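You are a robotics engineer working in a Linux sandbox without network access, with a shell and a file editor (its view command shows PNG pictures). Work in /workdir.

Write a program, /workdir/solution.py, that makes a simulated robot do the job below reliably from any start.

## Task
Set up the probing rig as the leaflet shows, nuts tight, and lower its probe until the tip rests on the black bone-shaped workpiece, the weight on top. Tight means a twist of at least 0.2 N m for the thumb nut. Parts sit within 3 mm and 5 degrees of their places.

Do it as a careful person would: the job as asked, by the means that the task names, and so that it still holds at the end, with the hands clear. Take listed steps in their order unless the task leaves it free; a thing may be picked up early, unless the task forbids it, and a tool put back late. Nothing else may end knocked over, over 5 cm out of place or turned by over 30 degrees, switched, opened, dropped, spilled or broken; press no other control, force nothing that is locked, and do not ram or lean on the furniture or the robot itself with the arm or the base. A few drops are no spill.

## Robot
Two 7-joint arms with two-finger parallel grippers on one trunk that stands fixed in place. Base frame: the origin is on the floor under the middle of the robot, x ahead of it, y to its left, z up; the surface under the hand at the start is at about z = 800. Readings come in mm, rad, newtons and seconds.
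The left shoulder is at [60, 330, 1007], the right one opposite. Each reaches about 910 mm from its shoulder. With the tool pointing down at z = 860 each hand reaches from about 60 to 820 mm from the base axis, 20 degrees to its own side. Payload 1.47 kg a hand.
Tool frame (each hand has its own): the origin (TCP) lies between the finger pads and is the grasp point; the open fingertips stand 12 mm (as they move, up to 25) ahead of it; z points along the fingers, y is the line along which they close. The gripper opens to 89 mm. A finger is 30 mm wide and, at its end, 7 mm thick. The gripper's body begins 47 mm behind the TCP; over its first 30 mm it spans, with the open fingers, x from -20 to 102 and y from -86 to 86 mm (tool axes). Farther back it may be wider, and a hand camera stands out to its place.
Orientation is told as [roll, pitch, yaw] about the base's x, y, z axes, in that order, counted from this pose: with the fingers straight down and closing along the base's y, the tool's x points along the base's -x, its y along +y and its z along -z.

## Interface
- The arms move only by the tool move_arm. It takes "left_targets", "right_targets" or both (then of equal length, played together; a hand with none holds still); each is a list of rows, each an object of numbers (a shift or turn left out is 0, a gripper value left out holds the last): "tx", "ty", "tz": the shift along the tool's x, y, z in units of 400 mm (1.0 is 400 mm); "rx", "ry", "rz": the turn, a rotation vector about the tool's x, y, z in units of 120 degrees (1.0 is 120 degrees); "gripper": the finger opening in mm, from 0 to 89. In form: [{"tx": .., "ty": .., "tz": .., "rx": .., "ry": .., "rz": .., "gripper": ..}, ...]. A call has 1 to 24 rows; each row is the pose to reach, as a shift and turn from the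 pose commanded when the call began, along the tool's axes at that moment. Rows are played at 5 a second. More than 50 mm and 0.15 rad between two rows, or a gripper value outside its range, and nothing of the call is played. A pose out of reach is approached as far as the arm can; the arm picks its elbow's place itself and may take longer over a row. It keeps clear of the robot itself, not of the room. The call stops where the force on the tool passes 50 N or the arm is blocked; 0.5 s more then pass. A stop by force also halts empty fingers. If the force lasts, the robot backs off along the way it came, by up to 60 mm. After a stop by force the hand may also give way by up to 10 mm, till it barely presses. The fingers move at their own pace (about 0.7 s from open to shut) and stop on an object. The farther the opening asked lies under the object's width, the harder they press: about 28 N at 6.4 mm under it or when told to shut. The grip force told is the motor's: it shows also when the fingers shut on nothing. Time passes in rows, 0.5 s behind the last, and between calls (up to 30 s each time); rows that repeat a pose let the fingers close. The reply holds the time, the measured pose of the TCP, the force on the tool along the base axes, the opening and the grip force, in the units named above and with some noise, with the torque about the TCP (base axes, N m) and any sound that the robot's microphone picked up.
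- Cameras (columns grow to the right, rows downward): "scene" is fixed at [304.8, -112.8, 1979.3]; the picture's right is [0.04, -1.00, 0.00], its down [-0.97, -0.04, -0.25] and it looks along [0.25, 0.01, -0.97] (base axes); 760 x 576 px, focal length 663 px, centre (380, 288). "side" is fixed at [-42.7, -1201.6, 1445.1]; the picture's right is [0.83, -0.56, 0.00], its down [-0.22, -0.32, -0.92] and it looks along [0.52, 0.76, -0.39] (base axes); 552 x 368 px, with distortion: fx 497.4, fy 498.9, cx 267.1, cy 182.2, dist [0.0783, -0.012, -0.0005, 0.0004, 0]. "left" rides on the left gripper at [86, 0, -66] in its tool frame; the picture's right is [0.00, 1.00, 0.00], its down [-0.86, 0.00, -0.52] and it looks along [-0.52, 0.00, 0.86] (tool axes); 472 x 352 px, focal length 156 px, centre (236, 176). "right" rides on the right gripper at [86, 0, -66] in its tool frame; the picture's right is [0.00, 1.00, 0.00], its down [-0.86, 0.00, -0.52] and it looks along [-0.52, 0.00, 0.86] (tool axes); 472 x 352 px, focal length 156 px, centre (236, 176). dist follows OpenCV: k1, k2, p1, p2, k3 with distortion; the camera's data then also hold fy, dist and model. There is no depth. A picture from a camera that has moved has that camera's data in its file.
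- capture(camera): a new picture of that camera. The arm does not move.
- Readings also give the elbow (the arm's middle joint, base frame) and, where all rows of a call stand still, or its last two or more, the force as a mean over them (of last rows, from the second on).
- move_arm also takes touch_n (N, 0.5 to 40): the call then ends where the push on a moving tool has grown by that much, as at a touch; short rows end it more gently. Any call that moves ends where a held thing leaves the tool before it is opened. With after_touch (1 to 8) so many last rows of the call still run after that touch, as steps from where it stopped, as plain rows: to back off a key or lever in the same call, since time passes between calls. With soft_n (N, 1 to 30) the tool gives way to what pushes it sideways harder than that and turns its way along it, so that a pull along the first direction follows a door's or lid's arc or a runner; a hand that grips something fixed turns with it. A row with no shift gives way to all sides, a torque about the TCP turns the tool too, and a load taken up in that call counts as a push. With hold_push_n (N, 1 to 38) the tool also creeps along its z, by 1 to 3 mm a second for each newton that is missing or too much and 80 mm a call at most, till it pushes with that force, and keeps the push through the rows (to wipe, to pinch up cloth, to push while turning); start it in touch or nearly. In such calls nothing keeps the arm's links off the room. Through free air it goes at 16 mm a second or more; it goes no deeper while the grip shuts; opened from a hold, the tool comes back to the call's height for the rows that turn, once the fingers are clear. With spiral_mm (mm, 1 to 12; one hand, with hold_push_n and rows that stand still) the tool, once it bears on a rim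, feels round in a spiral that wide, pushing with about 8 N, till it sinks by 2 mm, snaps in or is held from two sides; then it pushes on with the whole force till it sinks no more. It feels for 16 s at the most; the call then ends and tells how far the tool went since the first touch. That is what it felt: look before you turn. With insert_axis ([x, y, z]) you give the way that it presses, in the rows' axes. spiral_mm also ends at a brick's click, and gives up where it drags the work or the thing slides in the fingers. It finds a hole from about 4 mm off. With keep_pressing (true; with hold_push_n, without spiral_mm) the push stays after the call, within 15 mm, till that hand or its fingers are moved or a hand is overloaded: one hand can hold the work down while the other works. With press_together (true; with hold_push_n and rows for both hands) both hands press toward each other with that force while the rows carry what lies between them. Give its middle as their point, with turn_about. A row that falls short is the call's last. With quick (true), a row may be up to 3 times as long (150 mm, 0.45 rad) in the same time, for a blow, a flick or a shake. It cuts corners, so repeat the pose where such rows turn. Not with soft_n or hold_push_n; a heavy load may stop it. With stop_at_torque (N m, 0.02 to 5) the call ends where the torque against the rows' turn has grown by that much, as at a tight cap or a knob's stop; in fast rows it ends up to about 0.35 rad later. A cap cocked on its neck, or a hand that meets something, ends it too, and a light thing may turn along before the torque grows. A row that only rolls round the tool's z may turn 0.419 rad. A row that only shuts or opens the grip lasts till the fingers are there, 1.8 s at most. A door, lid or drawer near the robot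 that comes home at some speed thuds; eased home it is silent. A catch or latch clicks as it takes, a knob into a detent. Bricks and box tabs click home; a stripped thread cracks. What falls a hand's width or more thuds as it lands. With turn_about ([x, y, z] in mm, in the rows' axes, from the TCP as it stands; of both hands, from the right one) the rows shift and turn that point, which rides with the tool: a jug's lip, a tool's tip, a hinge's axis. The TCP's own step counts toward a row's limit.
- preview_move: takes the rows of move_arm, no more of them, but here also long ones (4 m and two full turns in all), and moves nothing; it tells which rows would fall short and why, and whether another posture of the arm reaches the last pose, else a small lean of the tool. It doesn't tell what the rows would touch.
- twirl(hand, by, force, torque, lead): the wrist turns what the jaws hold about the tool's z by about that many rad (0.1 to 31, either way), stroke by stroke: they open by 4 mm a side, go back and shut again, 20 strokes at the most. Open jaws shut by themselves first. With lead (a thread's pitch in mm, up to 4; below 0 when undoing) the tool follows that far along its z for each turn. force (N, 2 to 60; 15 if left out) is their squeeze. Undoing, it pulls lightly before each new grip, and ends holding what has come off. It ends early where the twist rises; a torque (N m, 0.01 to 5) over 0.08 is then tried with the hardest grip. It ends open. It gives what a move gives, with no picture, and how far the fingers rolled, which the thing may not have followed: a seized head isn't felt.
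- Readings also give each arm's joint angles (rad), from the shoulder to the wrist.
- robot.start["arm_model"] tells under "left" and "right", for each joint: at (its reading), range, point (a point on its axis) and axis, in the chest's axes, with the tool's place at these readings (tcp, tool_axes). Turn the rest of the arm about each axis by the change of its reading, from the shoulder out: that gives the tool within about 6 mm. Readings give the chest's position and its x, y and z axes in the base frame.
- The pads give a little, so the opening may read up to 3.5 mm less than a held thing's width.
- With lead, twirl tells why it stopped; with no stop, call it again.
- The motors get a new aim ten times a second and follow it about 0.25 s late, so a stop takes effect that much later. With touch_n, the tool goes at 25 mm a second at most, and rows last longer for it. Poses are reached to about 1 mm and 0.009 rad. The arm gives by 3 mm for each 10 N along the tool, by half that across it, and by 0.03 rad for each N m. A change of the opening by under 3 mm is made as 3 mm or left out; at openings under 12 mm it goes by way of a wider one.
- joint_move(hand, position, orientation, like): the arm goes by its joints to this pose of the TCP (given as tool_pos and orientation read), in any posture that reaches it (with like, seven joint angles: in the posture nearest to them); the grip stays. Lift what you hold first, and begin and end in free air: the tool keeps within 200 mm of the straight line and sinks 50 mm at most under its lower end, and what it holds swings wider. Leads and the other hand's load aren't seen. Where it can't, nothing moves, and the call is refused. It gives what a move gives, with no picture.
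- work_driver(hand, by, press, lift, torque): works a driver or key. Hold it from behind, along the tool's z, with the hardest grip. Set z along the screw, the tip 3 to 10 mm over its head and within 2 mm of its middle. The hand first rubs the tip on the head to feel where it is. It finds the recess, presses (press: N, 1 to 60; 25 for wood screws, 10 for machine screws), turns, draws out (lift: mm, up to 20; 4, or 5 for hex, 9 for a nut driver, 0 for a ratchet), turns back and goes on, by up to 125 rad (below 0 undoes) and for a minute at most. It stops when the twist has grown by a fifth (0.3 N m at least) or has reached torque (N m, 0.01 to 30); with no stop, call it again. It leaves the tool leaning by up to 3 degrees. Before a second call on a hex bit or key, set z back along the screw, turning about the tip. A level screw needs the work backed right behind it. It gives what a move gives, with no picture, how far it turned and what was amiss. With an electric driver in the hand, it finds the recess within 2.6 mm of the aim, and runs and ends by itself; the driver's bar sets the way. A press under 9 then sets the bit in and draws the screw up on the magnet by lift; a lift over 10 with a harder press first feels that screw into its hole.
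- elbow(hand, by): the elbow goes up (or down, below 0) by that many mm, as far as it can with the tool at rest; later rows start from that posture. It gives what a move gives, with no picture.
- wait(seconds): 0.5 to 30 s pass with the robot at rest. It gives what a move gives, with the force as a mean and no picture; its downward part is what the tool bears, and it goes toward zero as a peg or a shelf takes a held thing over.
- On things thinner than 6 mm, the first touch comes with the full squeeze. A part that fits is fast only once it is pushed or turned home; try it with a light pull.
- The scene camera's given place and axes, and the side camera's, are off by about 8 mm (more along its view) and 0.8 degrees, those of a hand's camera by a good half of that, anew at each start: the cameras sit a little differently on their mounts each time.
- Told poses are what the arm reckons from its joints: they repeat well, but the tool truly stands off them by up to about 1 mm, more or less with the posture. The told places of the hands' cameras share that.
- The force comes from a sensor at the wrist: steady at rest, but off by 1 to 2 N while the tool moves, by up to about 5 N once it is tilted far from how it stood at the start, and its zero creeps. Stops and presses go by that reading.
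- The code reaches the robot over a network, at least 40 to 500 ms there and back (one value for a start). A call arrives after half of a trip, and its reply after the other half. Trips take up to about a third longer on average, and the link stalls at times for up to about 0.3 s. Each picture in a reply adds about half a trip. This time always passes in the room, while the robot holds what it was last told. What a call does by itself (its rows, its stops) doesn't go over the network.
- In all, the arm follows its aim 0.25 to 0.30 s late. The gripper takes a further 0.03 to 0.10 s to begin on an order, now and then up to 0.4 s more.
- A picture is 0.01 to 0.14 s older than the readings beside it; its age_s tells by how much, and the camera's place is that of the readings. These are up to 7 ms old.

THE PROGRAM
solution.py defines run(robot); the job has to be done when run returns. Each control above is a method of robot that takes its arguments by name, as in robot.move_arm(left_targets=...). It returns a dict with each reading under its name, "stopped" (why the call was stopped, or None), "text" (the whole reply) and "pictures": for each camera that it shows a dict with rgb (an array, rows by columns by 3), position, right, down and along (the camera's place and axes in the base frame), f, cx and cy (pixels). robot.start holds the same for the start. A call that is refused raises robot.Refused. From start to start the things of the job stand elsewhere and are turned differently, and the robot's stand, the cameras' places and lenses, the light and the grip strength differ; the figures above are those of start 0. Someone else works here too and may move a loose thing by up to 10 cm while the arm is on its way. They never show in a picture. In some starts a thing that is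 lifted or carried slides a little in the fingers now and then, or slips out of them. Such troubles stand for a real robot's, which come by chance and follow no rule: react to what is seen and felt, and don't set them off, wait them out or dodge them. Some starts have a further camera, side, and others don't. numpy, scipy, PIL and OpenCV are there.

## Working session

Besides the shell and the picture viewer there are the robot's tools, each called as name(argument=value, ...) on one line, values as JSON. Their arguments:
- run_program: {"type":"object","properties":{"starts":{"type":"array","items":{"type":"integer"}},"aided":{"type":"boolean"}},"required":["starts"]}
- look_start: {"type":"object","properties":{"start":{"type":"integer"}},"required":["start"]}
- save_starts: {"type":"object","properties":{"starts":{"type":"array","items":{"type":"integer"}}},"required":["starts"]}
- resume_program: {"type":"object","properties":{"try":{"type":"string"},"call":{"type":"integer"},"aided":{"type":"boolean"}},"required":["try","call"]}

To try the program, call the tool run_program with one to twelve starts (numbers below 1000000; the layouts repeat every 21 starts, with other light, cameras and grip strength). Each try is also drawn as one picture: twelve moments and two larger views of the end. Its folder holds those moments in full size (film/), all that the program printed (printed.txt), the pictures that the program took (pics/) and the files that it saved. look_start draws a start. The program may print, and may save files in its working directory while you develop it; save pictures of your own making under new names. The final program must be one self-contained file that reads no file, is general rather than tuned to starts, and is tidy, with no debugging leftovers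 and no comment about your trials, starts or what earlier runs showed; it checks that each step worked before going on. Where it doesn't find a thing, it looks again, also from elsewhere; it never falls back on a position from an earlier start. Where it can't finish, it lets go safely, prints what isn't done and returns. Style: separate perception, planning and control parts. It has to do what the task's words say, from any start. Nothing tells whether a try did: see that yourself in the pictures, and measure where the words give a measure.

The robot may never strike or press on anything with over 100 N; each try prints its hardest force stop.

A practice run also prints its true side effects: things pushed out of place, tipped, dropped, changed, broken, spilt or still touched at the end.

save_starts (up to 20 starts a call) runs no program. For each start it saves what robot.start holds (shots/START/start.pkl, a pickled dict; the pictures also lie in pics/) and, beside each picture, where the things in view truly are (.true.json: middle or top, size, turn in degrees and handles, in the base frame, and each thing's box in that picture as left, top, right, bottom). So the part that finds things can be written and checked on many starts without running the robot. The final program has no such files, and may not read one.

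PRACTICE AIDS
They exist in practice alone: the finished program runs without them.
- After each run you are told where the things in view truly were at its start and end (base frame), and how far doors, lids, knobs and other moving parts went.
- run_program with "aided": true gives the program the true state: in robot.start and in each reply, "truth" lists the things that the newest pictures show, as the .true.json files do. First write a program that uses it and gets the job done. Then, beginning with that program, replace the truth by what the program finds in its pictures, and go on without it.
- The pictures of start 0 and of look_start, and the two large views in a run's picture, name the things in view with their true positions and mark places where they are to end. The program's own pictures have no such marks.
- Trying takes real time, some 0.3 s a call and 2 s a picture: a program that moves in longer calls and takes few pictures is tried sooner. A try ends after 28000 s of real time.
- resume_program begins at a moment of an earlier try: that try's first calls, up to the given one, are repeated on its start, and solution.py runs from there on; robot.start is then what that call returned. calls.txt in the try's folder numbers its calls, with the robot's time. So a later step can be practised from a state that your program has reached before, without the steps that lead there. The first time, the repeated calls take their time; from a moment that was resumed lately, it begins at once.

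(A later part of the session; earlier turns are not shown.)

```bash
cd /workdir && cat src/e_control.py
```

```text
# ======================================================================================================================
# Control
# ======================================================================================================================

ROLL_RANGE, NUT_OPENING = 2.6, 38.0
SIDEWAYS_GIVE = 0.15


class Hand:
    """One arm with its gripper and camera; `load` is the part that it holds, told in the tool's frame."""

    def __init__(self, robot, name):
        self.robot, self.name, self.reply = robot, name, robot.start
        self.arm = Arm(robot.start, name)
        self.aim = self.tool
        self.mount = inverse(self.tool) @ told_camera(robot.start["pictures"][name])
        self.seat = np.eye(4)
        self.load, self.load_width = None, 0.0

    def read(self, quantity):
        return np.array(self.reply[f"{self.name}_{quantity}"], float)

    @property
    def tool(self):
        return pose(self.read("tool_pos"), rotation_from_reading(self.read("orientation")))

    @property
    def joints(self):
        return self.read("joint angles")

    @property
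    def rolled(self):
        """How far the wrist has turned the tool about its z from the middle of its range."""
        return self.arm.roll_sense * self.joints[6]

    @property
    def opening(self):
        return float(self.read("width"))

    @property
    def load_skin(self):
        return self.load.skin[::3] if self.load else ()

    def height_over(self, frame):
        return self.tool[2, 3] - frame[2, 3]

    def call(self, control, aim, **arguments):
        """Makes a call, keeping track of the commanded pose and the load; tells why it stopped early, if it did."""
        self.reply = getattr(self.robot, control)(**arguments)
        stopped = self.reply["stopped"]
        distance, angle = gap(aim, self.tool)
        self.aim = self.tool if stopped or distance > 2.5 or angle > 0.025 else aim
        if self.load and (self.opening < self.load_width - 5.0 or "left the tool" in str(stopped)):
            load, self.load = self.load, None
            self.wait(1.5)
            if self.opening > 3.0:
                self.load, self.load_width = load, self.opening
            raise Setback(f"the {load.shape.name} slipped", apply(self.tool, load.centre))
        return stopped

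    def play(self, poses, opening=None, **options):
        rows = []
        for step in inverse(self.aim) @ np.array(poses):
            values = np.r_[step[:3, 3] / 400.0, turn_vector(step[:3, :3]) / np.radians(120.0)]
            rows.append(dict(zip(("tx", "ty", "tz", "rx", "ry", "rz"), values.tolist())))
            if opening is not None:
                rows[-1]["gripper"] = float(np.clip(opening, 0.0, 89.0))
        return self.call("move_arm", poses[-1], **{f"{self.name}_targets": rows}, **options)

    def wait(self, seconds=0.5):
        self.call("wait", self.aim, seconds=seconds)

    def grip(self, opening):
        self.play([self.aim] * 2, opening)

    def line(self, target, step=25.0, **options):
        """Moves straight to a pose, in rows of about `step` mm."""
        distance, angle = gap(self.aim, target)
        count = int(np.clip(np.ceil(max(distance / step, angle / 0.1)), 1, 24))
        return self.play(between(self.aim, target, np.arange(1, count + 1) / count), **options)

    def feel(self, target, force=4.0, step=2.0):
        """Moves straight to a pose until something resists; tells whether something did."""
        count = int(gap(self.aim, target)[0] // (24 * step)) + 1
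        legs = between(self.aim, target, np.arange(1, count + 1) / count)
        return any(self.line(leg, step, touch_n=force) for leg in legs)

    def glide(self, target, force=8.0):
        """Moves straight to a pose through what should be free air."""
        if self.feel(target, force, 5.0):
            raise Setback("the hand met something on its way")

    def roll(self, angle, shift=np.zeros(3), step=0.3, **options):
        """Turns about the tool's own axis, with a small shift on the way."""
        count = int(max(abs(angle) / step, np.linalg.norm(shift) / 2.0)) + 1
        shares = np.arange(1, count + 1) / count
        turned = self.aim @ pose(np.zeros(3), about("z", shares * angle))
        return self.play(shifted(turned, np.outer(shares, shift)), **options)

    def swing(self, joints, tool=None):
        """Goes by the joints to a posture, in legs so short that the arm seeks no way of its own."""
        tool = self.arm.forward(joints[None])[0][0] if tool is None else tool
        change = np.abs(joints - self.joints).max()
        if change < 2.0 and self.arm.bulge(self.joints, joints) < 70.0:
            try:
                if self.call("joint_move", tool, hand=self.name, position=tool[:3, 3].tolist(),
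                             orientation=reading_from_rotation(tool[:3, :3]).tolist(), like=joints.tolist()):
                    raise Setback("the arm was stopped on its way", self.tool[:3, 3])
                return
            except self.robot.Refused:
                if change < 0.4:
                    raise
        self.swing((self.joints + joints) / 2)
        if np.abs(joints - self.joints).max() > 0.9 * change:
            raise Setback("the arm did not take the posture that it was to")
        self.swing(joints, tool)

    def try_travel(self, terrain, tool, joints):
        """Goes through free air to a pose in the given posture; tells whether there was a way."""
        for roundabout in (False, True):
            route = plan_route(self.arm, terrain, self.joints, joints, self.opening, self.load_skin, roundabout)
            with contextlib.suppress(self.robot.Refused):
                for posture in route or ():
                    self.swing(posture, tool if posture is joints else None)
                return route is not None
        return False

    def travel(self, terrain, tool, joints):
        if not self.try_travel(terrain, tool, joints):
            raise Setback("there is no clear way for the arm")

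    def hover(self, terrain, stance, height):
        """Travels to a place at least so far over a stance."""
        perch = plan_perch(self.arm, terrain, stance.tool, stance.joints, height, self.opening, self.load_skin)
        if perch is None:
            raise Setback("there is no room for the hand over the place")
        self.travel(terrain, *perch)

    def rise(self, terrain, height=0.0):
        """Goes up by at least `height` and until the arm is free to travel, straight for as long as it can."""
        start = self.aim
        perch = plan_perch(self.arm, terrain, start, self.joints, height, self.opening, self.load_skin)
        wanting = 12.0 - travel_room(terrain, start, self.opening, self.load_skin)
        end = perch[0] if perch else raised(start, np.clip(wanting, height, 160.0))
        ladder = raised(start, np.linspace(0.0, end[2, 3] - start[2, 3], 9))
        reached = np.sum(np.cumprod(np.isfinite(self.arm.solve(ladder[1:], self.joints)[1])))
        for target in (ladder[reached], end):
            if gap(self.aim, target)[0] > 3.0:
                self.glide(target, 12.0)

    def park(self, terrain):
        if gap(self.tool, self.arm.rest)[0] > 20.0:
            self.travel(terrain, self.arm.rest, self.arm.solve(self.arm.rest[None])[0][0])

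    def look(self):
        self.wait()
        picture = self.robot.capture(camera=self.name)["pictures"][self.name]
        return View(picture, self.tool @ self.mount, self.seat, self.tool, self.opening)

    def look_from(self, terrain, target, vantages):
        """Views of a point from each (turn from straight ahead, distance, lean) that the arm can get to."""
        views = []
        for turned, distance, lean in vantages:
            facing = np.arctan2(*(target - self.arm.shoulder)[1::-1]) + turned
            vantage = plan_view(self.arm, terrain, target, facing, distance, lean, self.opening, self.load_skin)
            if vantage is not None and self.try_travel(terrain, *vantage):
                views.append(self.look())
        return views

    def lift_to_clear(self, tool, top):
        """How far over this pose the tool has to be for the fingers to pass over the height `top`."""
        return max(0.0, top + 6.0 - apply(tool, hand_skin(round(self.opening))[0])[:, 2].min())

    def take(self, load, width):
        """Shuts the fingers on a part that is this wide between them; tells whether they hold it."""
        self.grip(0.0)
        if width - 5.0 < self.opening < width + 3.0:
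            self.load, self.load_width = load, self.opening
        return self.load is not None

    def loosen(self):
        """Opens fingers that are shut on anything but a load."""
        if not self.load and (self.read("grasp_force") > 4.0 or self.opening < 3.0):
            self.grip(self.opening + 2.5 + RELEASE_GAP)

    def let_go(self, room=RELEASE_GAP):
        """Opens the fingers and takes them up past the part that they held."""
        top = apply(self.tool, self.load.skin)[:, 2].max()
        self.load = None
        self.grip(self.opening + 2.5 + room)
        self.glide(raised(self.aim, self.lift_to_clear(self.tool, top)))

    def set_down(self):
        """Lowers the load onto whatever is under it, and lets it go."""
        lowest = apply(self.tool, self.load.skin)[:, 2].min()
        self.feel(raised(self.aim, min(-3.0, TABLE_LEVEL - lowest - 10.0)), 2.5, 1.5)
        self.let_go()

    def slide_home(self, target, stroke):
        """Lowers the load until it bottoms, feeling round for the opening where it lands on a rim."""
        for _ in range(3):
            self.feel(raised(self.aim, target[2, 3] - 3.5 - self.aim[2, 3]))
            before = self.height_over(target)
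            if before < 2.5:
                return
            self.play([self.aim] * 2, hold_push_n=10.0, spiral_mm=4.0, insert_axis=(target[:3, :3].T @ -UP).tolist())
            self.line(raised(self.aim, 4.0))
            self.aim = self.tool
            self.feel(raised(self.aim, -6.0))
            if before - self.height_over(target) < 1.5:
                break
        if self.height_over(target) > min(stroke - 3.0, 10.0):
            raise Setback(f"the {self.load.shape.name} did not go home")

    def dab(self, target, stroke):
        """Lowers the load towards a pose; tells whether it went into its opening, and lifts it off the rim if not."""
        self.feel(raised(target, stroke + 4.0))
        if self.feel(raised(target, min(stroke - 6.0, 12.0)), 3.0) and self.height_over(target) > stroke - 10.0:
            self.line(raised(self.aim, 4.0))
            return False
        return True

    def dab_home(self, targets, stroke):
        """Lowers the load gently until it bottoms, at the first of the targets where it finds its opening."""
        target = next((target for target in targets if self.dab(target, stroke)), None)
        if target is None:
            raise Setback(f"the {self.load.shape.name} did not find its opening")
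        for force in (1.5, 3.0, 5.0):
            if self.height_over(target) > 2.5:
                self.feel(raised(target, -9.0), force, 0.9)
        if self.height_over(target) > 12.5:
            raise Setback(f"the {self.load.shape.name} did not go home")

    def stir(self, correction):
        """Moves the part between the fingers by `correction` and leads it round that place in a shrinking spiral.

        This works the foot of the rod that the part sits on to the middle of the rod's guide."""
        opening = self.opening
        self.grip(0.0)
        middle = raised(correction @ self.aim, 0.4)
        self.line(middle, 2.0)
        radii = np.interp(np.arange(96), [0, 12, 84, 95], [4.2, 3.2, 0.9, 0.0])
        spiral = at_height(np.tile(circle(1.0, count=12), (8, 1)) * radii[:, None], 0.0)
        for turns in np.split(spiral, 4):
            self.play(shifted(middle, turns))
        self.grip(opening)

    def true_up(self, lift, correction):
        """Lifts the part between the fingers a little, moves it by `correction` and sets it down again."""
        opening, start = self.opening, self.aim
        self.grip(0.0)
        self.feel(raised(start, lift), 8.0)
        self.line(raised(correction @ start, lift), 2.0)
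        self.feel(raised(self.aim, -lift - 4.0), 1.0, 0.8)
        self.grip(self.opening + 4.0)
        self.grip(opening)

    def nudge(self, tool, shift):
        """Presses the shut fingertips on what they should meet at a pose, and draws it along as far as it comes easily.

        Tells whether they met anything."""
        if not self.feel(raised(tool, -9.0), 3.0, 1.5):
            return False
        self.line(raised(self.aim, -2.5))
        if self.feel(shifted(self.aim, shift), 10.0, 3.0):
            self.line(shifted(self.aim, -2.0 * unit(shift)))
        return True

    def drag(self, pull):
        """Pulls something heavy along the table, as far as it comes without force, and eases off again."""
        start, way, length = self.tool[:3, 3], unit(pull), np.linalg.norm(pull)
        for _ in range(int(length / 6.0) + 6):
            left = length - (self.tool[:3, 3] - start) @ way
            if left < 1.5 or abs(self.read("contact_force") @ way) > 40.0:
                break
            self.line(shifted(self.aim, min(left, 6.0) * way), 2.0)
        self.line(shifted(self.aim, -22.0 * way), 6.0)
        self.aim = self.tool

    def screw(self, angle):
        """Turns a gripped nut along its thread; tells whether it came to a stop."""
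        return self.roll(angle, -angle / (2 * np.pi) * THREAD_PITCH * UP, stop_at_torque=0.12)

    def run_down(self, seat, thread):
        """Turns the nut between the open fingers down to its seat, stroke by stroke, till the tool is at `seat`."""
        sink = ROLL_RANGE / np.pi * THREAD_PITCH
        for _ in range(int(thread / sink) + 3):
            self.roll(-ROLL_RANGE - self.rolled, seat + sink * UP - self.aim[:3, 3], 0.38)
            self.grip(0.0)
            if abs(self.opening - 2 * NUT.radius) > 5.0:
                raise Setback("the fingers did not close on the nut")
            stopped = self.screw(2 * ROLL_RANGE)
            self.grip(NUT_OPENING)
            if stopped:
                return

    def wring(self, top):
        """Presses the shut fingertips on a nut's top and turns, which gives more twist than their grip on its rim does.

        `top` is the tool's place when they touch the seated nut. Gives the twist that the nut bore."""
        self.roll(-self.rolled, step=0.38)
        self.glide(pose(top + 10.0 * UP, self.aim[:3, :3]))
        self.wait()
        idle_force, idle_torque = self.read("contact_force"), self.read("wrist_torque")
        self.feel(raised(self.aim, -17.0))
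        if not -5.0 < self.tool[2, 3] - top[2] < 3.0:
            raise Setback("the nut is not on its seat")
        self.play([self.aim] * 10, hold_push_n=38.0)
        twist = 0.0
        for _ in range(5):
            pushed = (self.read("contact_force") - idle_force) * [1.0, 1.0, 0.0]
            self.roll(0.12, SIDEWAYS_GIVE * pushed, 0.07, hold_push_n=38.0)
            twist = max(twist, (idle_torque - self.read("wrist_torque")) @ self.tool[:3, 2])
        for _ in range(5):
            if self.tool[2, 3] < top[2] + 8.0:
                self.line(raised(self.aim, 15.0), 5.0)
        return twist
```

```bash
cd /workdir && for f in g3 f1 g6 g9 g8 w11; do echo "#### $f"; cat dev/$f.py; done; cat cfg.json; ls runs | tail -5; ls runs/038 | head -20
```

```text
#### g3
from fv import *
R=Run('038_start183'); R.seat,s=pickle.load(open('g1.pkl','rb')); w=mkworld(s)
for op in (88.8,):
    w=mkworld(s)
    V=R.views(168,174,op); b=w.at_hand(BUSH)[0]
    w.miss(b); w.mask(V); g=w.ground()
    f=refine(BUSH,b.pose,V); print(f.support,apply(f.pose,BUSH.anchor),np.degrees(tilt(f.pose)),score(BUSH,f.pose[None],V),grounded(BUSH,f.pose[None],g), apply(f.pose,BUSH.skin)[:,2].min())
    f=refit_resting(BUSH,f.pose,V,g); print(f.support,apply(f.pose,BUSH.anchor),np.degrees(tilt(f.pose)),score(BUSH,f.pose[None],V),grounded(BUSH,f.pose[None],g), apply(f.pose,BUSH.skin)[:,2].min())
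    print([(p.support,p.centre) for p in judged(BUSH,[b.pose],V,g)])
    w.review(STEPS[0],V,b.centre,35.); print(found(w))
    for v in V: print(v.noise)
    ims=[zoom(v,[(BUSH,f.pose)],b.centre,30,400) for v in V]
    for v in V:
        u=copy.copy(v); u.rgb=np.uint8(np.stack([v.tones[RED],v.tones[BRASS],v.edges[False].reshape(8,-1).max(0)/255],-1).reshape(v.rows,v.columns,3)*255); ims.append(zoom(u,[],b.centre,30,400))
    sheet(ims,3,'a.png')
#### f1
from fv import *
R=Run('037_start173'); w=R.survey(); print(R.next,found(w),w.base[:3,3],w.bench[:3,3],[t[:3,3] for t in w.trays])
for s in STEPS[:9]: w.mounted[s]=pose(s.place)
w.loose=[p for p in w.loose if p.shape in TRAY_PARTS[1] and not (p.shape is COLUMN and tilt(p.pose)<0.1)]
pickle.dump((R.seat,dict(base=w.base,bench=w.bench,trays=list(w.trays),loose=[(p.shape.name,p.pose,p.support,p.examined) for p in w.loose],mounted={ALL.index(s):P for s,P in w.mounted.items()},unexplored=[])),open('f1.pkl','wb'))
w.review(STEPS[9],R.views(614,628,15),np.array([632,0,815.]),150.); print(found(w))
for p in w.at_hand(COLUMN):
    if p.centre[0]>600: w.miss(p); w.review(STEPS[9],R.views(632,639,15),p.centre,35.); print(found(w))
#### g6
from fv import *
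gam=float(sys.argv[1]); allz=[]
for f in sorted(glob.glob('sv/*.pkl')):
    run=os.path.basename(f)[:-4]; R=Run(run); R.seat,nx,s=pickle.load(open(f,'rb')); w=mkworld(s)
    cams=[(n,c,told_camera(json.load(open(f'{R.d}/pics/{n:03d}_{c}.json')))) for n,c in R.P if nx[0]<=n<nx[0]+220 and c!='scene']
    out=[]
    for p in w.doubtful():
        N=[]
        for n,c,T in cams:
            l=apply(inverse(T),p.centre)
            if abs(l[0])<5 and 125<np.linalg.norm(l)<200 and abs(l[1]/l[2]+0.197)<0.04: N.append(n)
        N=[n for n in N if n<N[0]+14][:3]
        if len(N)<2: continue
        V=[R.view(n) for n in N]; w.mask(V,p); g=w.ground()
        if gam!=1:
            for v in V: v.image=cv2.GaussianBlur(np.float32((np.float32(v.rgb)/120)**gam*120/gam**.5),(0,0),0.7)
        fr=refine(p.shape,slide_along(p.shape,p.pose,V),V)
        dz=g.headroom(apply(fr.pose,p.shape.skin),0.0); allz.append((p.shape.name,dz))
        out.append(f"{p.shape.name[:4]} t{np.degrees(tilt(fr.pose)):.0f} dz{dz:.1f} {fr.support:.2f}/{judged(p.shape,[p.pose],V,g)[0].support:.2f}")
    print(run[-3:],'; '.join(out),flush=True)
for n in sorted({a for a,b in allz}):
    z=np.array([b for a,b in allz if a==n]); print(n,len(z),np.median(z).round(1),z.std().round(1),z.min().round(1))
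#### g9
from fv import *
from w2 import true_base
END={178:((578,-23),180,[(670,28),(610,28),(618,-63),(538,-63),(547,22)],(547,22),(480,22),[(678,-63),(478,-62)],(576,-63)),
179:((459,12),-21,[(511,35),(411,-26),(436,63),(355,-4),(473,-42)],(473,-43),(534,-65),[(567,14),(380,85)],(473,48)),
180:((501,10),-169,[(580,79),(469,-37),(548,-21),(461,48),(522,67)],(461,48),(396,35),[(411,-48),(607,-9)],(506,-30)),
181:((577,23),2,[(616,64),(611,-22),(536,61),(548,-31),(488,-33)],(612,-22),(677,-19),[(676,66),(476,60)],(577,63)),
182:((646,57),-98,[(680,12),(607,155),(599,95),(597,31),(691,91)],(598,31),(589,-34),[(699,151),(673,-47)],(684,51)),
183:((562,5),-175,[(526,-39),(527,47),(606,-32),(590,59),(650,64)],(527,46),(461,42),[(665,-28),(466,-43)],(563,-37)),
184:((652,-31),-86,[(610,-66),(689,12),(598,-3),(594,57),(695,-67)],(610,-66),(614,-132),[(700,-127),(685,73)],(689,-28)),
185:((571,6),-83,[(606,51),(531,-31),(516,31),(508,91),(616,-29)],(531,-32),(539,-97),[(599,111),(623,-88)],(610,13)),
186:((535,-26),-92,[(488,-56),(486,68),(576,13),(484,8),(573,-67)],(488,-56),(486,-122),[(579,73),(571,-127)],(572,-27)),
187:((512,68),100,[(551,107),(579,-14),(479,22),(466,101),(569,45)],(552,107),(540,172),[(489,-37),(456,161)],(473,60)),
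188:((657,17),-95,[(699,54),(613,113),(608,54),(693,-26),(609,-11)],(610,-10),(604,-76),[(705,114),(688,-86)],(694,13))}
def truth(b,yaw,dw,rd_,ball,cols,wt):
    T=[dict(name='probing base',centre=b),dict(name='round workpiece',centre=rd_),dict(name='datum ball',centre=ball)]+[dict(name='locating dowel',centre=c) for c in dw]+[dict(name='bridge column',centre=c) for c in cols]
    return true_base(T,pose([*b,818],about('z',np.radians(yaw)))),np.array([*wt,981.])
def cases():
    for k,e in END.items():
        run=f'038_start{k}'; R=Run(run); R.seat,nx,s=pickle.load(open(f'sv/{run}.pkl','rb')); w=mkworld(s); B,W=truth(*e)
        w.loose=[]; w.base=B.copy()
        for st in STEPS: w.mounted[st]=pose(st.place)
        V=[R.view(n,84.) for n,c in R.P[-3:]]
        yield k,w,V,B,W
if __name__=='__main__':
    out=[]
    for k,w,V,B,W in cases():
        w.follow_base(V); w.follow_base(V); w.follow_swaying(V)
        t=(W-apply(B,[0,40,0.]))[:2]; e=w.offset(STEPS[16])[:2]; out.append(e-t)
        print(k,'true',t.round(1),np.linalg.norm(t).round(1),'est',e.round(1),np.linalg.norm(e).round(1),'err',(e-t).round(1),'az',[int(np.degrees(np.arctan2(*(W-v.eye)[1::-1]))) for v in V],'d',[int(np.linalg.norm(W-v.eye)) for v in V],'h',[int((v.eye-W)[2]) for v in V])
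    print(np.mean(out,0),np.std(out,0))
#### g8
from fv import *
R=Run(sys.argv[1]); ims=[]
for n in map(int,sys.argv[2:]):
    c=[c for k,c in R.P if k==n][0]
    im=cv2.resize(cv2.imread(f'{R.d}/pics/{n:03d}_{c}.png'),(472,352)); cv2.putText(im,str(n),(5,20),0,.7,(0,255,0),2); ims.append(im)
sheet(ims,3,'a.png')
#### w11
from dv import *
R=sum((pickle.load(open(f'w10_{i}.pkl','rb')) for i in (0,1)),[])
t=np.array([r['t'] for r in R]); S=np.array([r['sight'].mean(0)[:2] for r in R]); K=np.array([r['k'] for r in R])
wt=np.array([1/np.sqrt(np.sum(K==k))**.5 for k in K])
for name in [n for n in R[0] if n not in('k','t','sight') and 'tilt' not in n]:
    e=np.array([r[name] for r in R])-t; tl=np.array([r[name+' tilt'] for r in R]); th=tl/np.maximum(np.linalg.norm(tl,axis=1,keepdims=True),.008)
    out=[]
    for lab,F in (('x',[np.tile([1.,0],(len(R),1))]),('sight',[S]),('both',[np.tile([1.,0],(len(R),1)),S]),('sight+lean',[S,tl*100,th,e+t])):
        A=np.stack([(f*wt[:,None]).ravel() for f in F],1); y=(e*wt[:,None]).ravel(); x=np.linalg.lstsq(A,y,rcond=None)[0]
        out.append(f'{lab} {x.round(2)} {np.sqrt(np.sum((y-A@x)**2)/np.sum(wt**2)/2):.3f}')
    print(name,f'raw {np.sqrt(np.sum((e*wt[:,None])**2)/np.sum(wt**2)/2):.3f}',*out,sep=' | ')
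{}
038_start184
038_start185
038_start186
038_start187
038_start188ls: cannot access 'runs/038': No such file or directory
```

```bash
cd /workdir/dev && cat fv.py | head -80; cat w10.py; time python3 g9.py
```

```text
"""Rebuilds views and a world from the pictures of a run of the final build."""
from dv import *
import json
class Run:
    def __init__(s,run):
        s.d=rd(run); s.P=sorted((int(os.path.basename(f).split('_')[0]),f.split('_')[-1][:-5]) for f in glob.glob(s.d+'/pics/*.json'))
        s.T={int(l.split()[0]):float(l.split()[1]) for l in open(s.d+'/calls.txt')}
        s.seat={}; s.mount=pose([86,0,-66],rotation_from_axes([[0,1,0],unit(np.array([-.857,0,-.515])),unit(np.array([-.515,0,.857]))]))
    def pic(s,n,cam):
        p=json.load(open(f'{s.d}/pics/{n:03d}_{cam}.json')); p['rgb']=cv2.imread(f'{s.d}/pics/{n:03d}_{cam}.png')[...,::-1].copy(); return p
    def view(s,n,opening=88.8):
        cam=[c for k,c in s.P if k==n][0]; p=s.pic(n,cam); told=told_camera(p)
        v=View(p,told) if cam=='scene' else View(p,told,s.seat.get(cam,np.eye(4)),told@inverse(s.mount),opening)
        v.rgb=p['rgb']; v.n=n; return v
    def views(s,a,b,opening=88.8): return [s.view(n,opening) for n,c in s.P if a<=n<=b and c!='scene']
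    def survey(s):
        job=Job.__new__(Job); job.sweeps=0; seq=[(n,c) for n,c in s.P if n>0]
        job.first_scene=s.view(seq.pop(0)[0]); job.world=World(job.first_scene)
        class H:
            def __init__(h,name): h.name=name
            def look_from(h,terrain,target,vantages):
                out=[]
                for _ in vantages:
                    if seq[0][1]==h.name:
                        v=s.view(seq[0][0]); v.correct(h.seat); px,dp=v.project(target)
                        if np.abs(px-v.centre-[0,-30]).max()<22: out.append(v); seq.pop(0)
                return out
        job.hands=[H('left'),H('right')]; job.take_turn=lambda h:h
        for side,h in enumerate(job.hands):
            job.survey_side(side,job.find_base(h)); s.seat[h.name]=h.seat
        job.world.unexplored=[]; job.first_things=job.world.snapshot(); s.next=seq[0]; s.job=job
        return job.world
def found(w): return ' '.join(f'{p.shape.name[:4]} {p.centre.round(0)} t{np.degrees(tilt(p.pose)):.0f} {p.support:.2f};' for p in w.loose)
from g9 import *
E=pickle.load(open('wev.pkl','rb'))
PR,WE,BU,BR=STEPS[15],STEPS[16],STEPS[14],STEPS[11]
def allcases():
    for run,n,N,B,TT in E:
        V=[lv(run,m) for m in N]; w=V[-1].world
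        for s in (PR,WE):
            if s not in w.mounted: w.mounted[s]=inverse(w.base)@w.goal(s)
        yield int(run[-3:]),w,V,B,TT['probe weight']
    yield from cases()
def onrig(w,view,shapes,rot,nominal=False):
    view=copy.copy(view); view.hide_behind(w.things())
    firm=[Part(s.shape,pose(s.place) if nominal else l) for s,l in w.mounted.items() if s.shape in shapes]
    f=fit(BASE_PRINT,w.base,[view],leeway(1.2,1.0,rot,rot),(2.0,1.5,1.2,1.0,.8,.8),0.0,extras=[Part(BASE,pose(-BASE_THICKNESS*UP)),*firm])
    view.correct(inverse(view.told)@w.base@inverse(f.pose)@view.camera); return view
VAR={'now':((BRIDGE,NUT,BUSH,BALL),.004),'nut ball':((NUT,BALL),.004),'nut ball .001':((NUT,BALL),.001),'now .001':((BRIDGE,NUT,BUSH,BALL),.001),'now .0003':((BRIDGE,NUT,BUSH,BALL),.0003),'nobush .001':((BRIDGE,NUT,BALL),.001),'nobridge .001':((BUSH,NUT,BALL),.001)}
if __name__=='__main__':
  rows=[]
  for i,(k,w,V,B,W) in enumerate(allcases()):
    if i%2!=int(sys.argv[1]): continue
    w.follow_base(V); w.follow_swaying(V)
    on_top = Part(WEIGHT, pose(np.subtract(WE.place, PR.place))); r=dict(k=k,t=(W-apply(B,[0,40,0.]))[:2],sight=np.array([unit(W-v.eye) for v in V]))
    for name,a in VAR.items():
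        U=[onrig(w,v,*a) for v in V]
        for v in U: v.hide_behind(w.things(PR,WE))
        f=fit(PROBE,w.base@w.mounted[PR],U,leeway(1.5,.5,.02),play=.2,floor=w.goal(PR)[2,3],extras=[on_top])
        r[name]=(apply(f.pose@on_top.pose,WEIGHT.anchor)-apply(w.base,[0,40,0.]))[:2]; r[name+' tilt']=f.pose[:2,2]
    rows.append(r)
  pickle.dump(rows,open(f'w10_{sys.argv[1]}.pkl','wb'))
178 true [-1.9  0.2] 1.9 est [-2.4 -1.1] 2.6 err [-0.5 -1.3] az [-50, 74, 87] d [148, 122, 122] h [49, 29, 29]
179 true [-0.4 -1.1] 1.1 est [-0.1 -0.7] 0.8 err [0.3 0.3] az [-91, -79, 22] d [124, 125, 123] h [29, 28, 28]
180 true [-2.7 -0.9] 2.8 est [-1.3 -0.2] 1.3 err [1.4 0.7] az [-43, 80, 93] d [159, 130, 131] h [56, 36, 37]
181 true [1.  0.5] 1.1 est [ 1.3 -0.1] 1.3 err [ 0.4 -0.6] az [-85, -72, 50] d [116, 116, 145] h [27, 27, 47]
182 true [-1.8 -0.6] 1.9 est [-1.1 -0.6] 1.2 err [0.7 0. ] az [-81, -24, 33] d [171, 126, 150] h [92, 26, 46]
183 true [-2.6 -1.8] 3.1 est [-1.9 -1. ] 2.2 err [0.7 0.8] az [-49, 74, 86] d [150, 122, 122] h [45, 26, 25]
184 true [-3.1 -0.2] 3.1 est [-1.8 -0.6] 1.9 err [ 1.3 -0.4] az [-32, 25, 83] d [149, 120, 176] h [50, 30, 70]
185 true [-1.   1.9] 2.2 est [-1.   1.8] 2.1 err [-0.  -0.1] az [-87, -29, 27] d [127, 140, 115] h [62, 40, 20]
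186 true [-2.6  0.3] 2.6 est [-2.8 -0.2] 2.8 err [-0.1 -0.5] az [-27, 32, 90] d [127, 114, 116] h [35, 54, 54]
187 true [ 0.4 -1.4] 1.5 est [ 0.8 -1.5] 1.7 err [ 0.4 -0.1] az [-89, 12, 25] d [164, 120, 120] h [91, 26, 26]
188 true [-2.6 -0.9] 2.8 est [-1.9 -1. ] 2.1 err [ 0.8 -0. ] az [-84, -27, 31] d [180, 122, 148] h [72, 32, 52]
[ 0.48 -0.1 ] [0.55 0.57]
real	0m11.286s
user	0m11.761s
sys	0m0.252s
```

```bash
cd /workdir/dev && for f in dv exp_head exp_head2 w2; do echo "#### $f"; cat $f.py; done; wc -l exp.py; grep -n "def plan_view" -A32 ../src/d_planning.py
```

```text
#### dv
from rig import *
import rig,pickle,glob,sys,time,os
from data import draw,zoom,NAMES,SH
from vw import sheet
np.set_printoptions(precision=2,suppress=True,linewidth=200)
ALL=list(STUDS)+STEPS
if os.path.exists('/workdir/pics/a.png'): os.remove('/workdir/pics/a.png')
def mkworld(s):
    w=World.__new__(World); w.base,w.bench,w.trays,w.unexplored=s['base'],s['bench'],s['trays'],s['unexplored']; w.decoys=[Part(SH[n],P) for n,P in s.get('decoys',[])]; w.missed=[Part(SH[n],P) for n,P in s.get('missed',[])]
    w.loose=[Part(SH[n],*r) for n,*r in s['loose']]; w.mounted={ALL[i]:P for i,P in s['mounted'].items()}; return w
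def rd(run): return sorted(glob.glob(f'/workdir/runs/{run}*'))[0]
def lv(run,n):
    n=min(ns(run),key=lambda k:abs(k-n))
    d=pickle.load(open(f'{rd(run)}/dbg/v{n:04d}.pkl','rb')); v=View(d['picture'],d['told'],d['seat'],d['tool'],d['opening']); v.rgb=d['picture']['rgb']; v.truth=d['truth']; v.n=n
    v.load=d['load'] and Part(SH[d['load'][0]],d['load'][1]); v.world=mkworld(d['world']); return v
def ns(run): return [int(f[-8:-4]) for f in sorted(glob.glob(f'{rd(run)}/dbg/v*.pkl'))]
def items(v): return [(p.shape,p.pose) for p in v.world.things()]+([(v.load.shape,v.tool@v.load.pose,(0,0,255))] if v.load else [])
if __name__=='__main__':
    run=sys.argv[1]; mode=sys.argv[2]; ims=[]
    for n in map(int,sys.argv[3:]):
        v=lv(run,n)
        if mode[0]=='h': ims.append(zoom(v,items(v) if mode=='h' else [],apply(v.tool,[0,0,25.]),55,400))
        else: ims.append(draw(v,items(v) if mode=='f' else [],1.5))
    sheet(ims,min(len(ims),3 if mode[0]=='h' else 2),'a.png')
#### exp_head
import pickle
np.set_printoptions(precision=3,suppress=True,linewidth=220)
def run(robot):
    st=pickle.load(open('/workdir/runs/010_start3/dbg/step12.pkl','rb')); start=dict(st['start']); start.update({k:v for k,v in robot.start.items() if k not in('pictures','arm_model')})
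    class Rec:
        Refused=robot.Refused
        def __getattr__(s,n): return getattr(robot,n)
    Rec.start=start
    h=Hand(Rec(),'right'); print(h.joints,h.tool[:3,3],h.tool[:3,2])
    C=pose([445.4,39.8,937.0],tool_rotation(heading(h.tool)))
    def rep(tag,r): print(tag,'j7 %.2f'%h.joints[6],'w%.1f'%h.opening,'g%.1f'%h.read('grasp_force'),'F',h.read('contact_force'),'T',h.read('wrist_torque'),h.tool[:3,3].round(1),str(r)[20:90] if r else '', 'HEARD'+h.reply['text'].split('heard')[1][:20] if 'heard' in h.reply['text'] else '')
    def roll(a,step=.3,**k):
        n=int(np.ceil(abs(a)/step)); return h.play(h.aim@pose(np.zeros(3),about('z',np.arange(1,n+1)*a/n)),**k)
#### exp_head2
import pickle
np.set_printoptions(precision=3,suppress=True,linewidth=220)
def run(robot):
    st=pickle.load(open('/workdir/runs/010_start3/dbg/step12.pkl','rb')); start=dict(st['start']); start.update({k:v for k,v in robot.start.items() if k not in('pictures','arm_model')})
    class Rec:
        Refused=robot.Refused
        def __getattr__(s,n): return getattr(robot,n)
    Rec.start=start
    h=Hand(Rec(),'right'); print(h.joints,h.tool[:3,3],h.tool[:3,2])
    C=pose([445.4,39.8,937.0],tool_rotation(heading(h.tool)))
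    def rep(tag,r): print(tag,'j7 %.2f'%h.joints[6],'w%.1f'%h.opening,'g%.1f'%h.read('grasp_force'),'F',h.read('contact_force'),'T',h.read('wrist_torque'),h.tool[:3,3].round(1),str(r)[20:90] if r else '', 'HEARD'+h.reply['text'].split('heard')[1][:20] if 'heard' in h.reply['text'] else '')
    def roll(a,step=.3,**k):
        n=max(1,int(np.ceil(abs(a)/step))); return h.play(h.aim@pose(np.zeros(3),about('z',np.arange(1,n+1)*a/n)),**k)

    def reset(z,j=-2.,w=38):
        h.aim=h.tool; h.line(pose([445.3,39.4,948.],h.aim[:3,:3])); h.grip(w); roll(-h.joints[6]+j,.4); h.line(pose([445.3,39.4,z],h.aim[:3,:3]))
    def mean(tag,n=6,a=.25,**k):
        v=[]
        for i in range(n):
            r=h.play(list(h.aim@pose(np.zeros(3),about('z',np.arange(1,3)*a/2))),**k); v.append((h.read('wrist_torque')[2],h.read('contact_force')[2],h.tool[2,3],h.joints[6]))
            if 'heard' in h.reply['text'] or r: print(h.reply['text'].split('heard')[-1][:30],r)
        v=np.array(v).T; print(tag,'g%.1f w%.1f'%(h.read('grasp_force'),h.opening),v[0].round(2),v[1].round(0)[[0,-1]],v[2].round(1)[[0,-1]],v[3][[0,-1]].round(2))
    def undo():
        reset(930.,0.); h.grip(0); mean('  undo',12,-.012); mean('  redo',6,.05)
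    h.line(C)
#### w2
from dv import *
import re
def true_base(T,guess):
    pts=[]
    for t in T:
        c=np.array(t['centre'][:2],float); loc=apply(inverse(guess),[*c,818])[:2]
        cand={'probing base':[(0,0)],'locating dowel':DOWEL_PLACES,'datum ball':[BALL_PLACE],'round workpiece':[ROUND_PLACE],'bridge column':STUD_PLACES}.get(t['name'])
        if cand:
            p=min(cand,key=lambda p:np.linalg.norm(loc-p))
            if np.linalg.norm(loc-p)<4: pts.append((p,c,1.5 if 'base' in t['name'] else 1 if 'dowel' in t['name'] or 'ball' in t['name'] else .6))
    f=lambda x:np.concatenate([(apply(pose([x[0],x[1],818],about('z',x[2])),[*p,0])[:2]-c)*w for p,c,w in pts])
    x=least_squares(f,np.r_[guess[:2,3],heading(guess)]).x
    return pose([x[0],x[1],818],about('z',x[2]))
def events(pattern):
    for d in sorted(glob.glob(f'/workdir/runs/{pattern}*')):
        run=os.path.basename(d); L=open(d+'/log.txt').read().split('\n'); N=ns(run)
        for i,l in enumerate(L):
            if 'NOTE woff' in l:
                n=int(l[1:].split()[0]); k=N.index(n); V=[lv(run,m) for m in N[k-2:k+1]]
                T={}
                for v in [lv(run,N[k-3])]+V:
                    for t in v.truth: T[(t['name'],tuple(np.round(np.array(t['centre'])/20)))]=t
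                T=list(T.values()); w=V[-1].world; B=true_base(T,w.base); TT={t['name']:np.array(t['centre'],float) for t in T}
                yield run,n,V,w,B,TT,l
if __name__=='__main__':
    E=[]
    for run,n,V,w,B,TT,l in events(sys.argv[1]):
        for v in V: v.picture=None
        nom=apply(B,[0,40,0.])
        print(run,n,'base err',(apply(w.base,[0,40,0.])-nom)[:2].round(1),*[f"{k.split()[-1]} {(TT[k]-nom)[:2].round(1)}" for k in('probe bridge','guide bush','plunger probe','probe weight')],f"|w| {apart(TT['probe weight'],nom):.1f}",l.split('woff')[1][:4])
        E.append((run,n,[v.n for v in V],B,TT))
    pickle.dump(E,open('/workdir/dev/wev.pkl','wb'))
25 exp.py
178:def plan_view(arm, terrain, target, facing, distance, lean, opening, load=()):
179-    """A tool pose and posture from which the hand's camera sees the target well, or None."""
180-    options = lattice(np.radians([0, -20, 20, -45, 45, -75, 75, -110, 110]), np.radians([0, 12, 24, 36, -10]),
181-                      [0.0, 30.0, 60.0, 100.0, 150.0])
182-    rotations = tool_rotation(facing + options[:, 0], lean + options[:, 1])
183-    offsets = CAMERA_PLACE + np.outer(distance + options[:, 2], [-0.34, 0.0, 0.94])
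184-    tools = pose(target - np.einsum("nij,nj->ni", rotations, offsets), rotations)
185-    free = np.flatnonzero((travel_room(terrain, tools, opening, load) > 15.0)
186-                          & (apart(tools[:, :3, 3], arm.shoulder) > 185.0))
187-    if not len(free):
188-        return None
189-    joints, costs = arm.solve(tools[free])
190-    costs = 0.5 * costs + np.abs(options[free]) @ [1.0, 1.5, 0.015]
191-    costs[terrain.headroom(arm.forearm(joints), 19.5) < 20.0] = np.inf
192-    best = np.argmin(costs)
193-    return (tools[free[best]], joints[best]) if np.isfinite(costs[best]) else None
194-
195-
196-def plan_perch(arm, terrain, tool, joints, least, opening, load=()):
197-    """The lowest pose and posture, at least so far over a tool pose, that the arm can travel to and from, or None."""
198-    options = lattice(least + np.arange(0.0, 160.0, 12.0), [0.0, 6.0, 14.0, 28.0, 50.0, -20.0, -60.0])
199-    inward = unit((arm.shoulder - tool[:3, 3]) * [1, 1, 0])
200-    tools = shifted(tool, np.outer(options[:, 0], UP) + np.outer(options[:, 1], inward))
201-    postures, costs = arm.solve(tools, joints)
202-    costs = 0.3 * costs + np.abs(options) @ [0.02, 0.1] + 5.0 * (options[:, 1] < 0.0)
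203-    costs[travel_room(terrain, tools, opening, load) < 12.0] = np.inf
204-    return (tools[costs.argmin()], postures[costs.argmin()]) if np.isfinite(costs.min()) else None
205-
206-
207-class Grasps:
208-    """The ways to hold a shape: tool poses in its frame, with pinch points, widths and costs."""
209-
210-    def __init__(self, shape):
```

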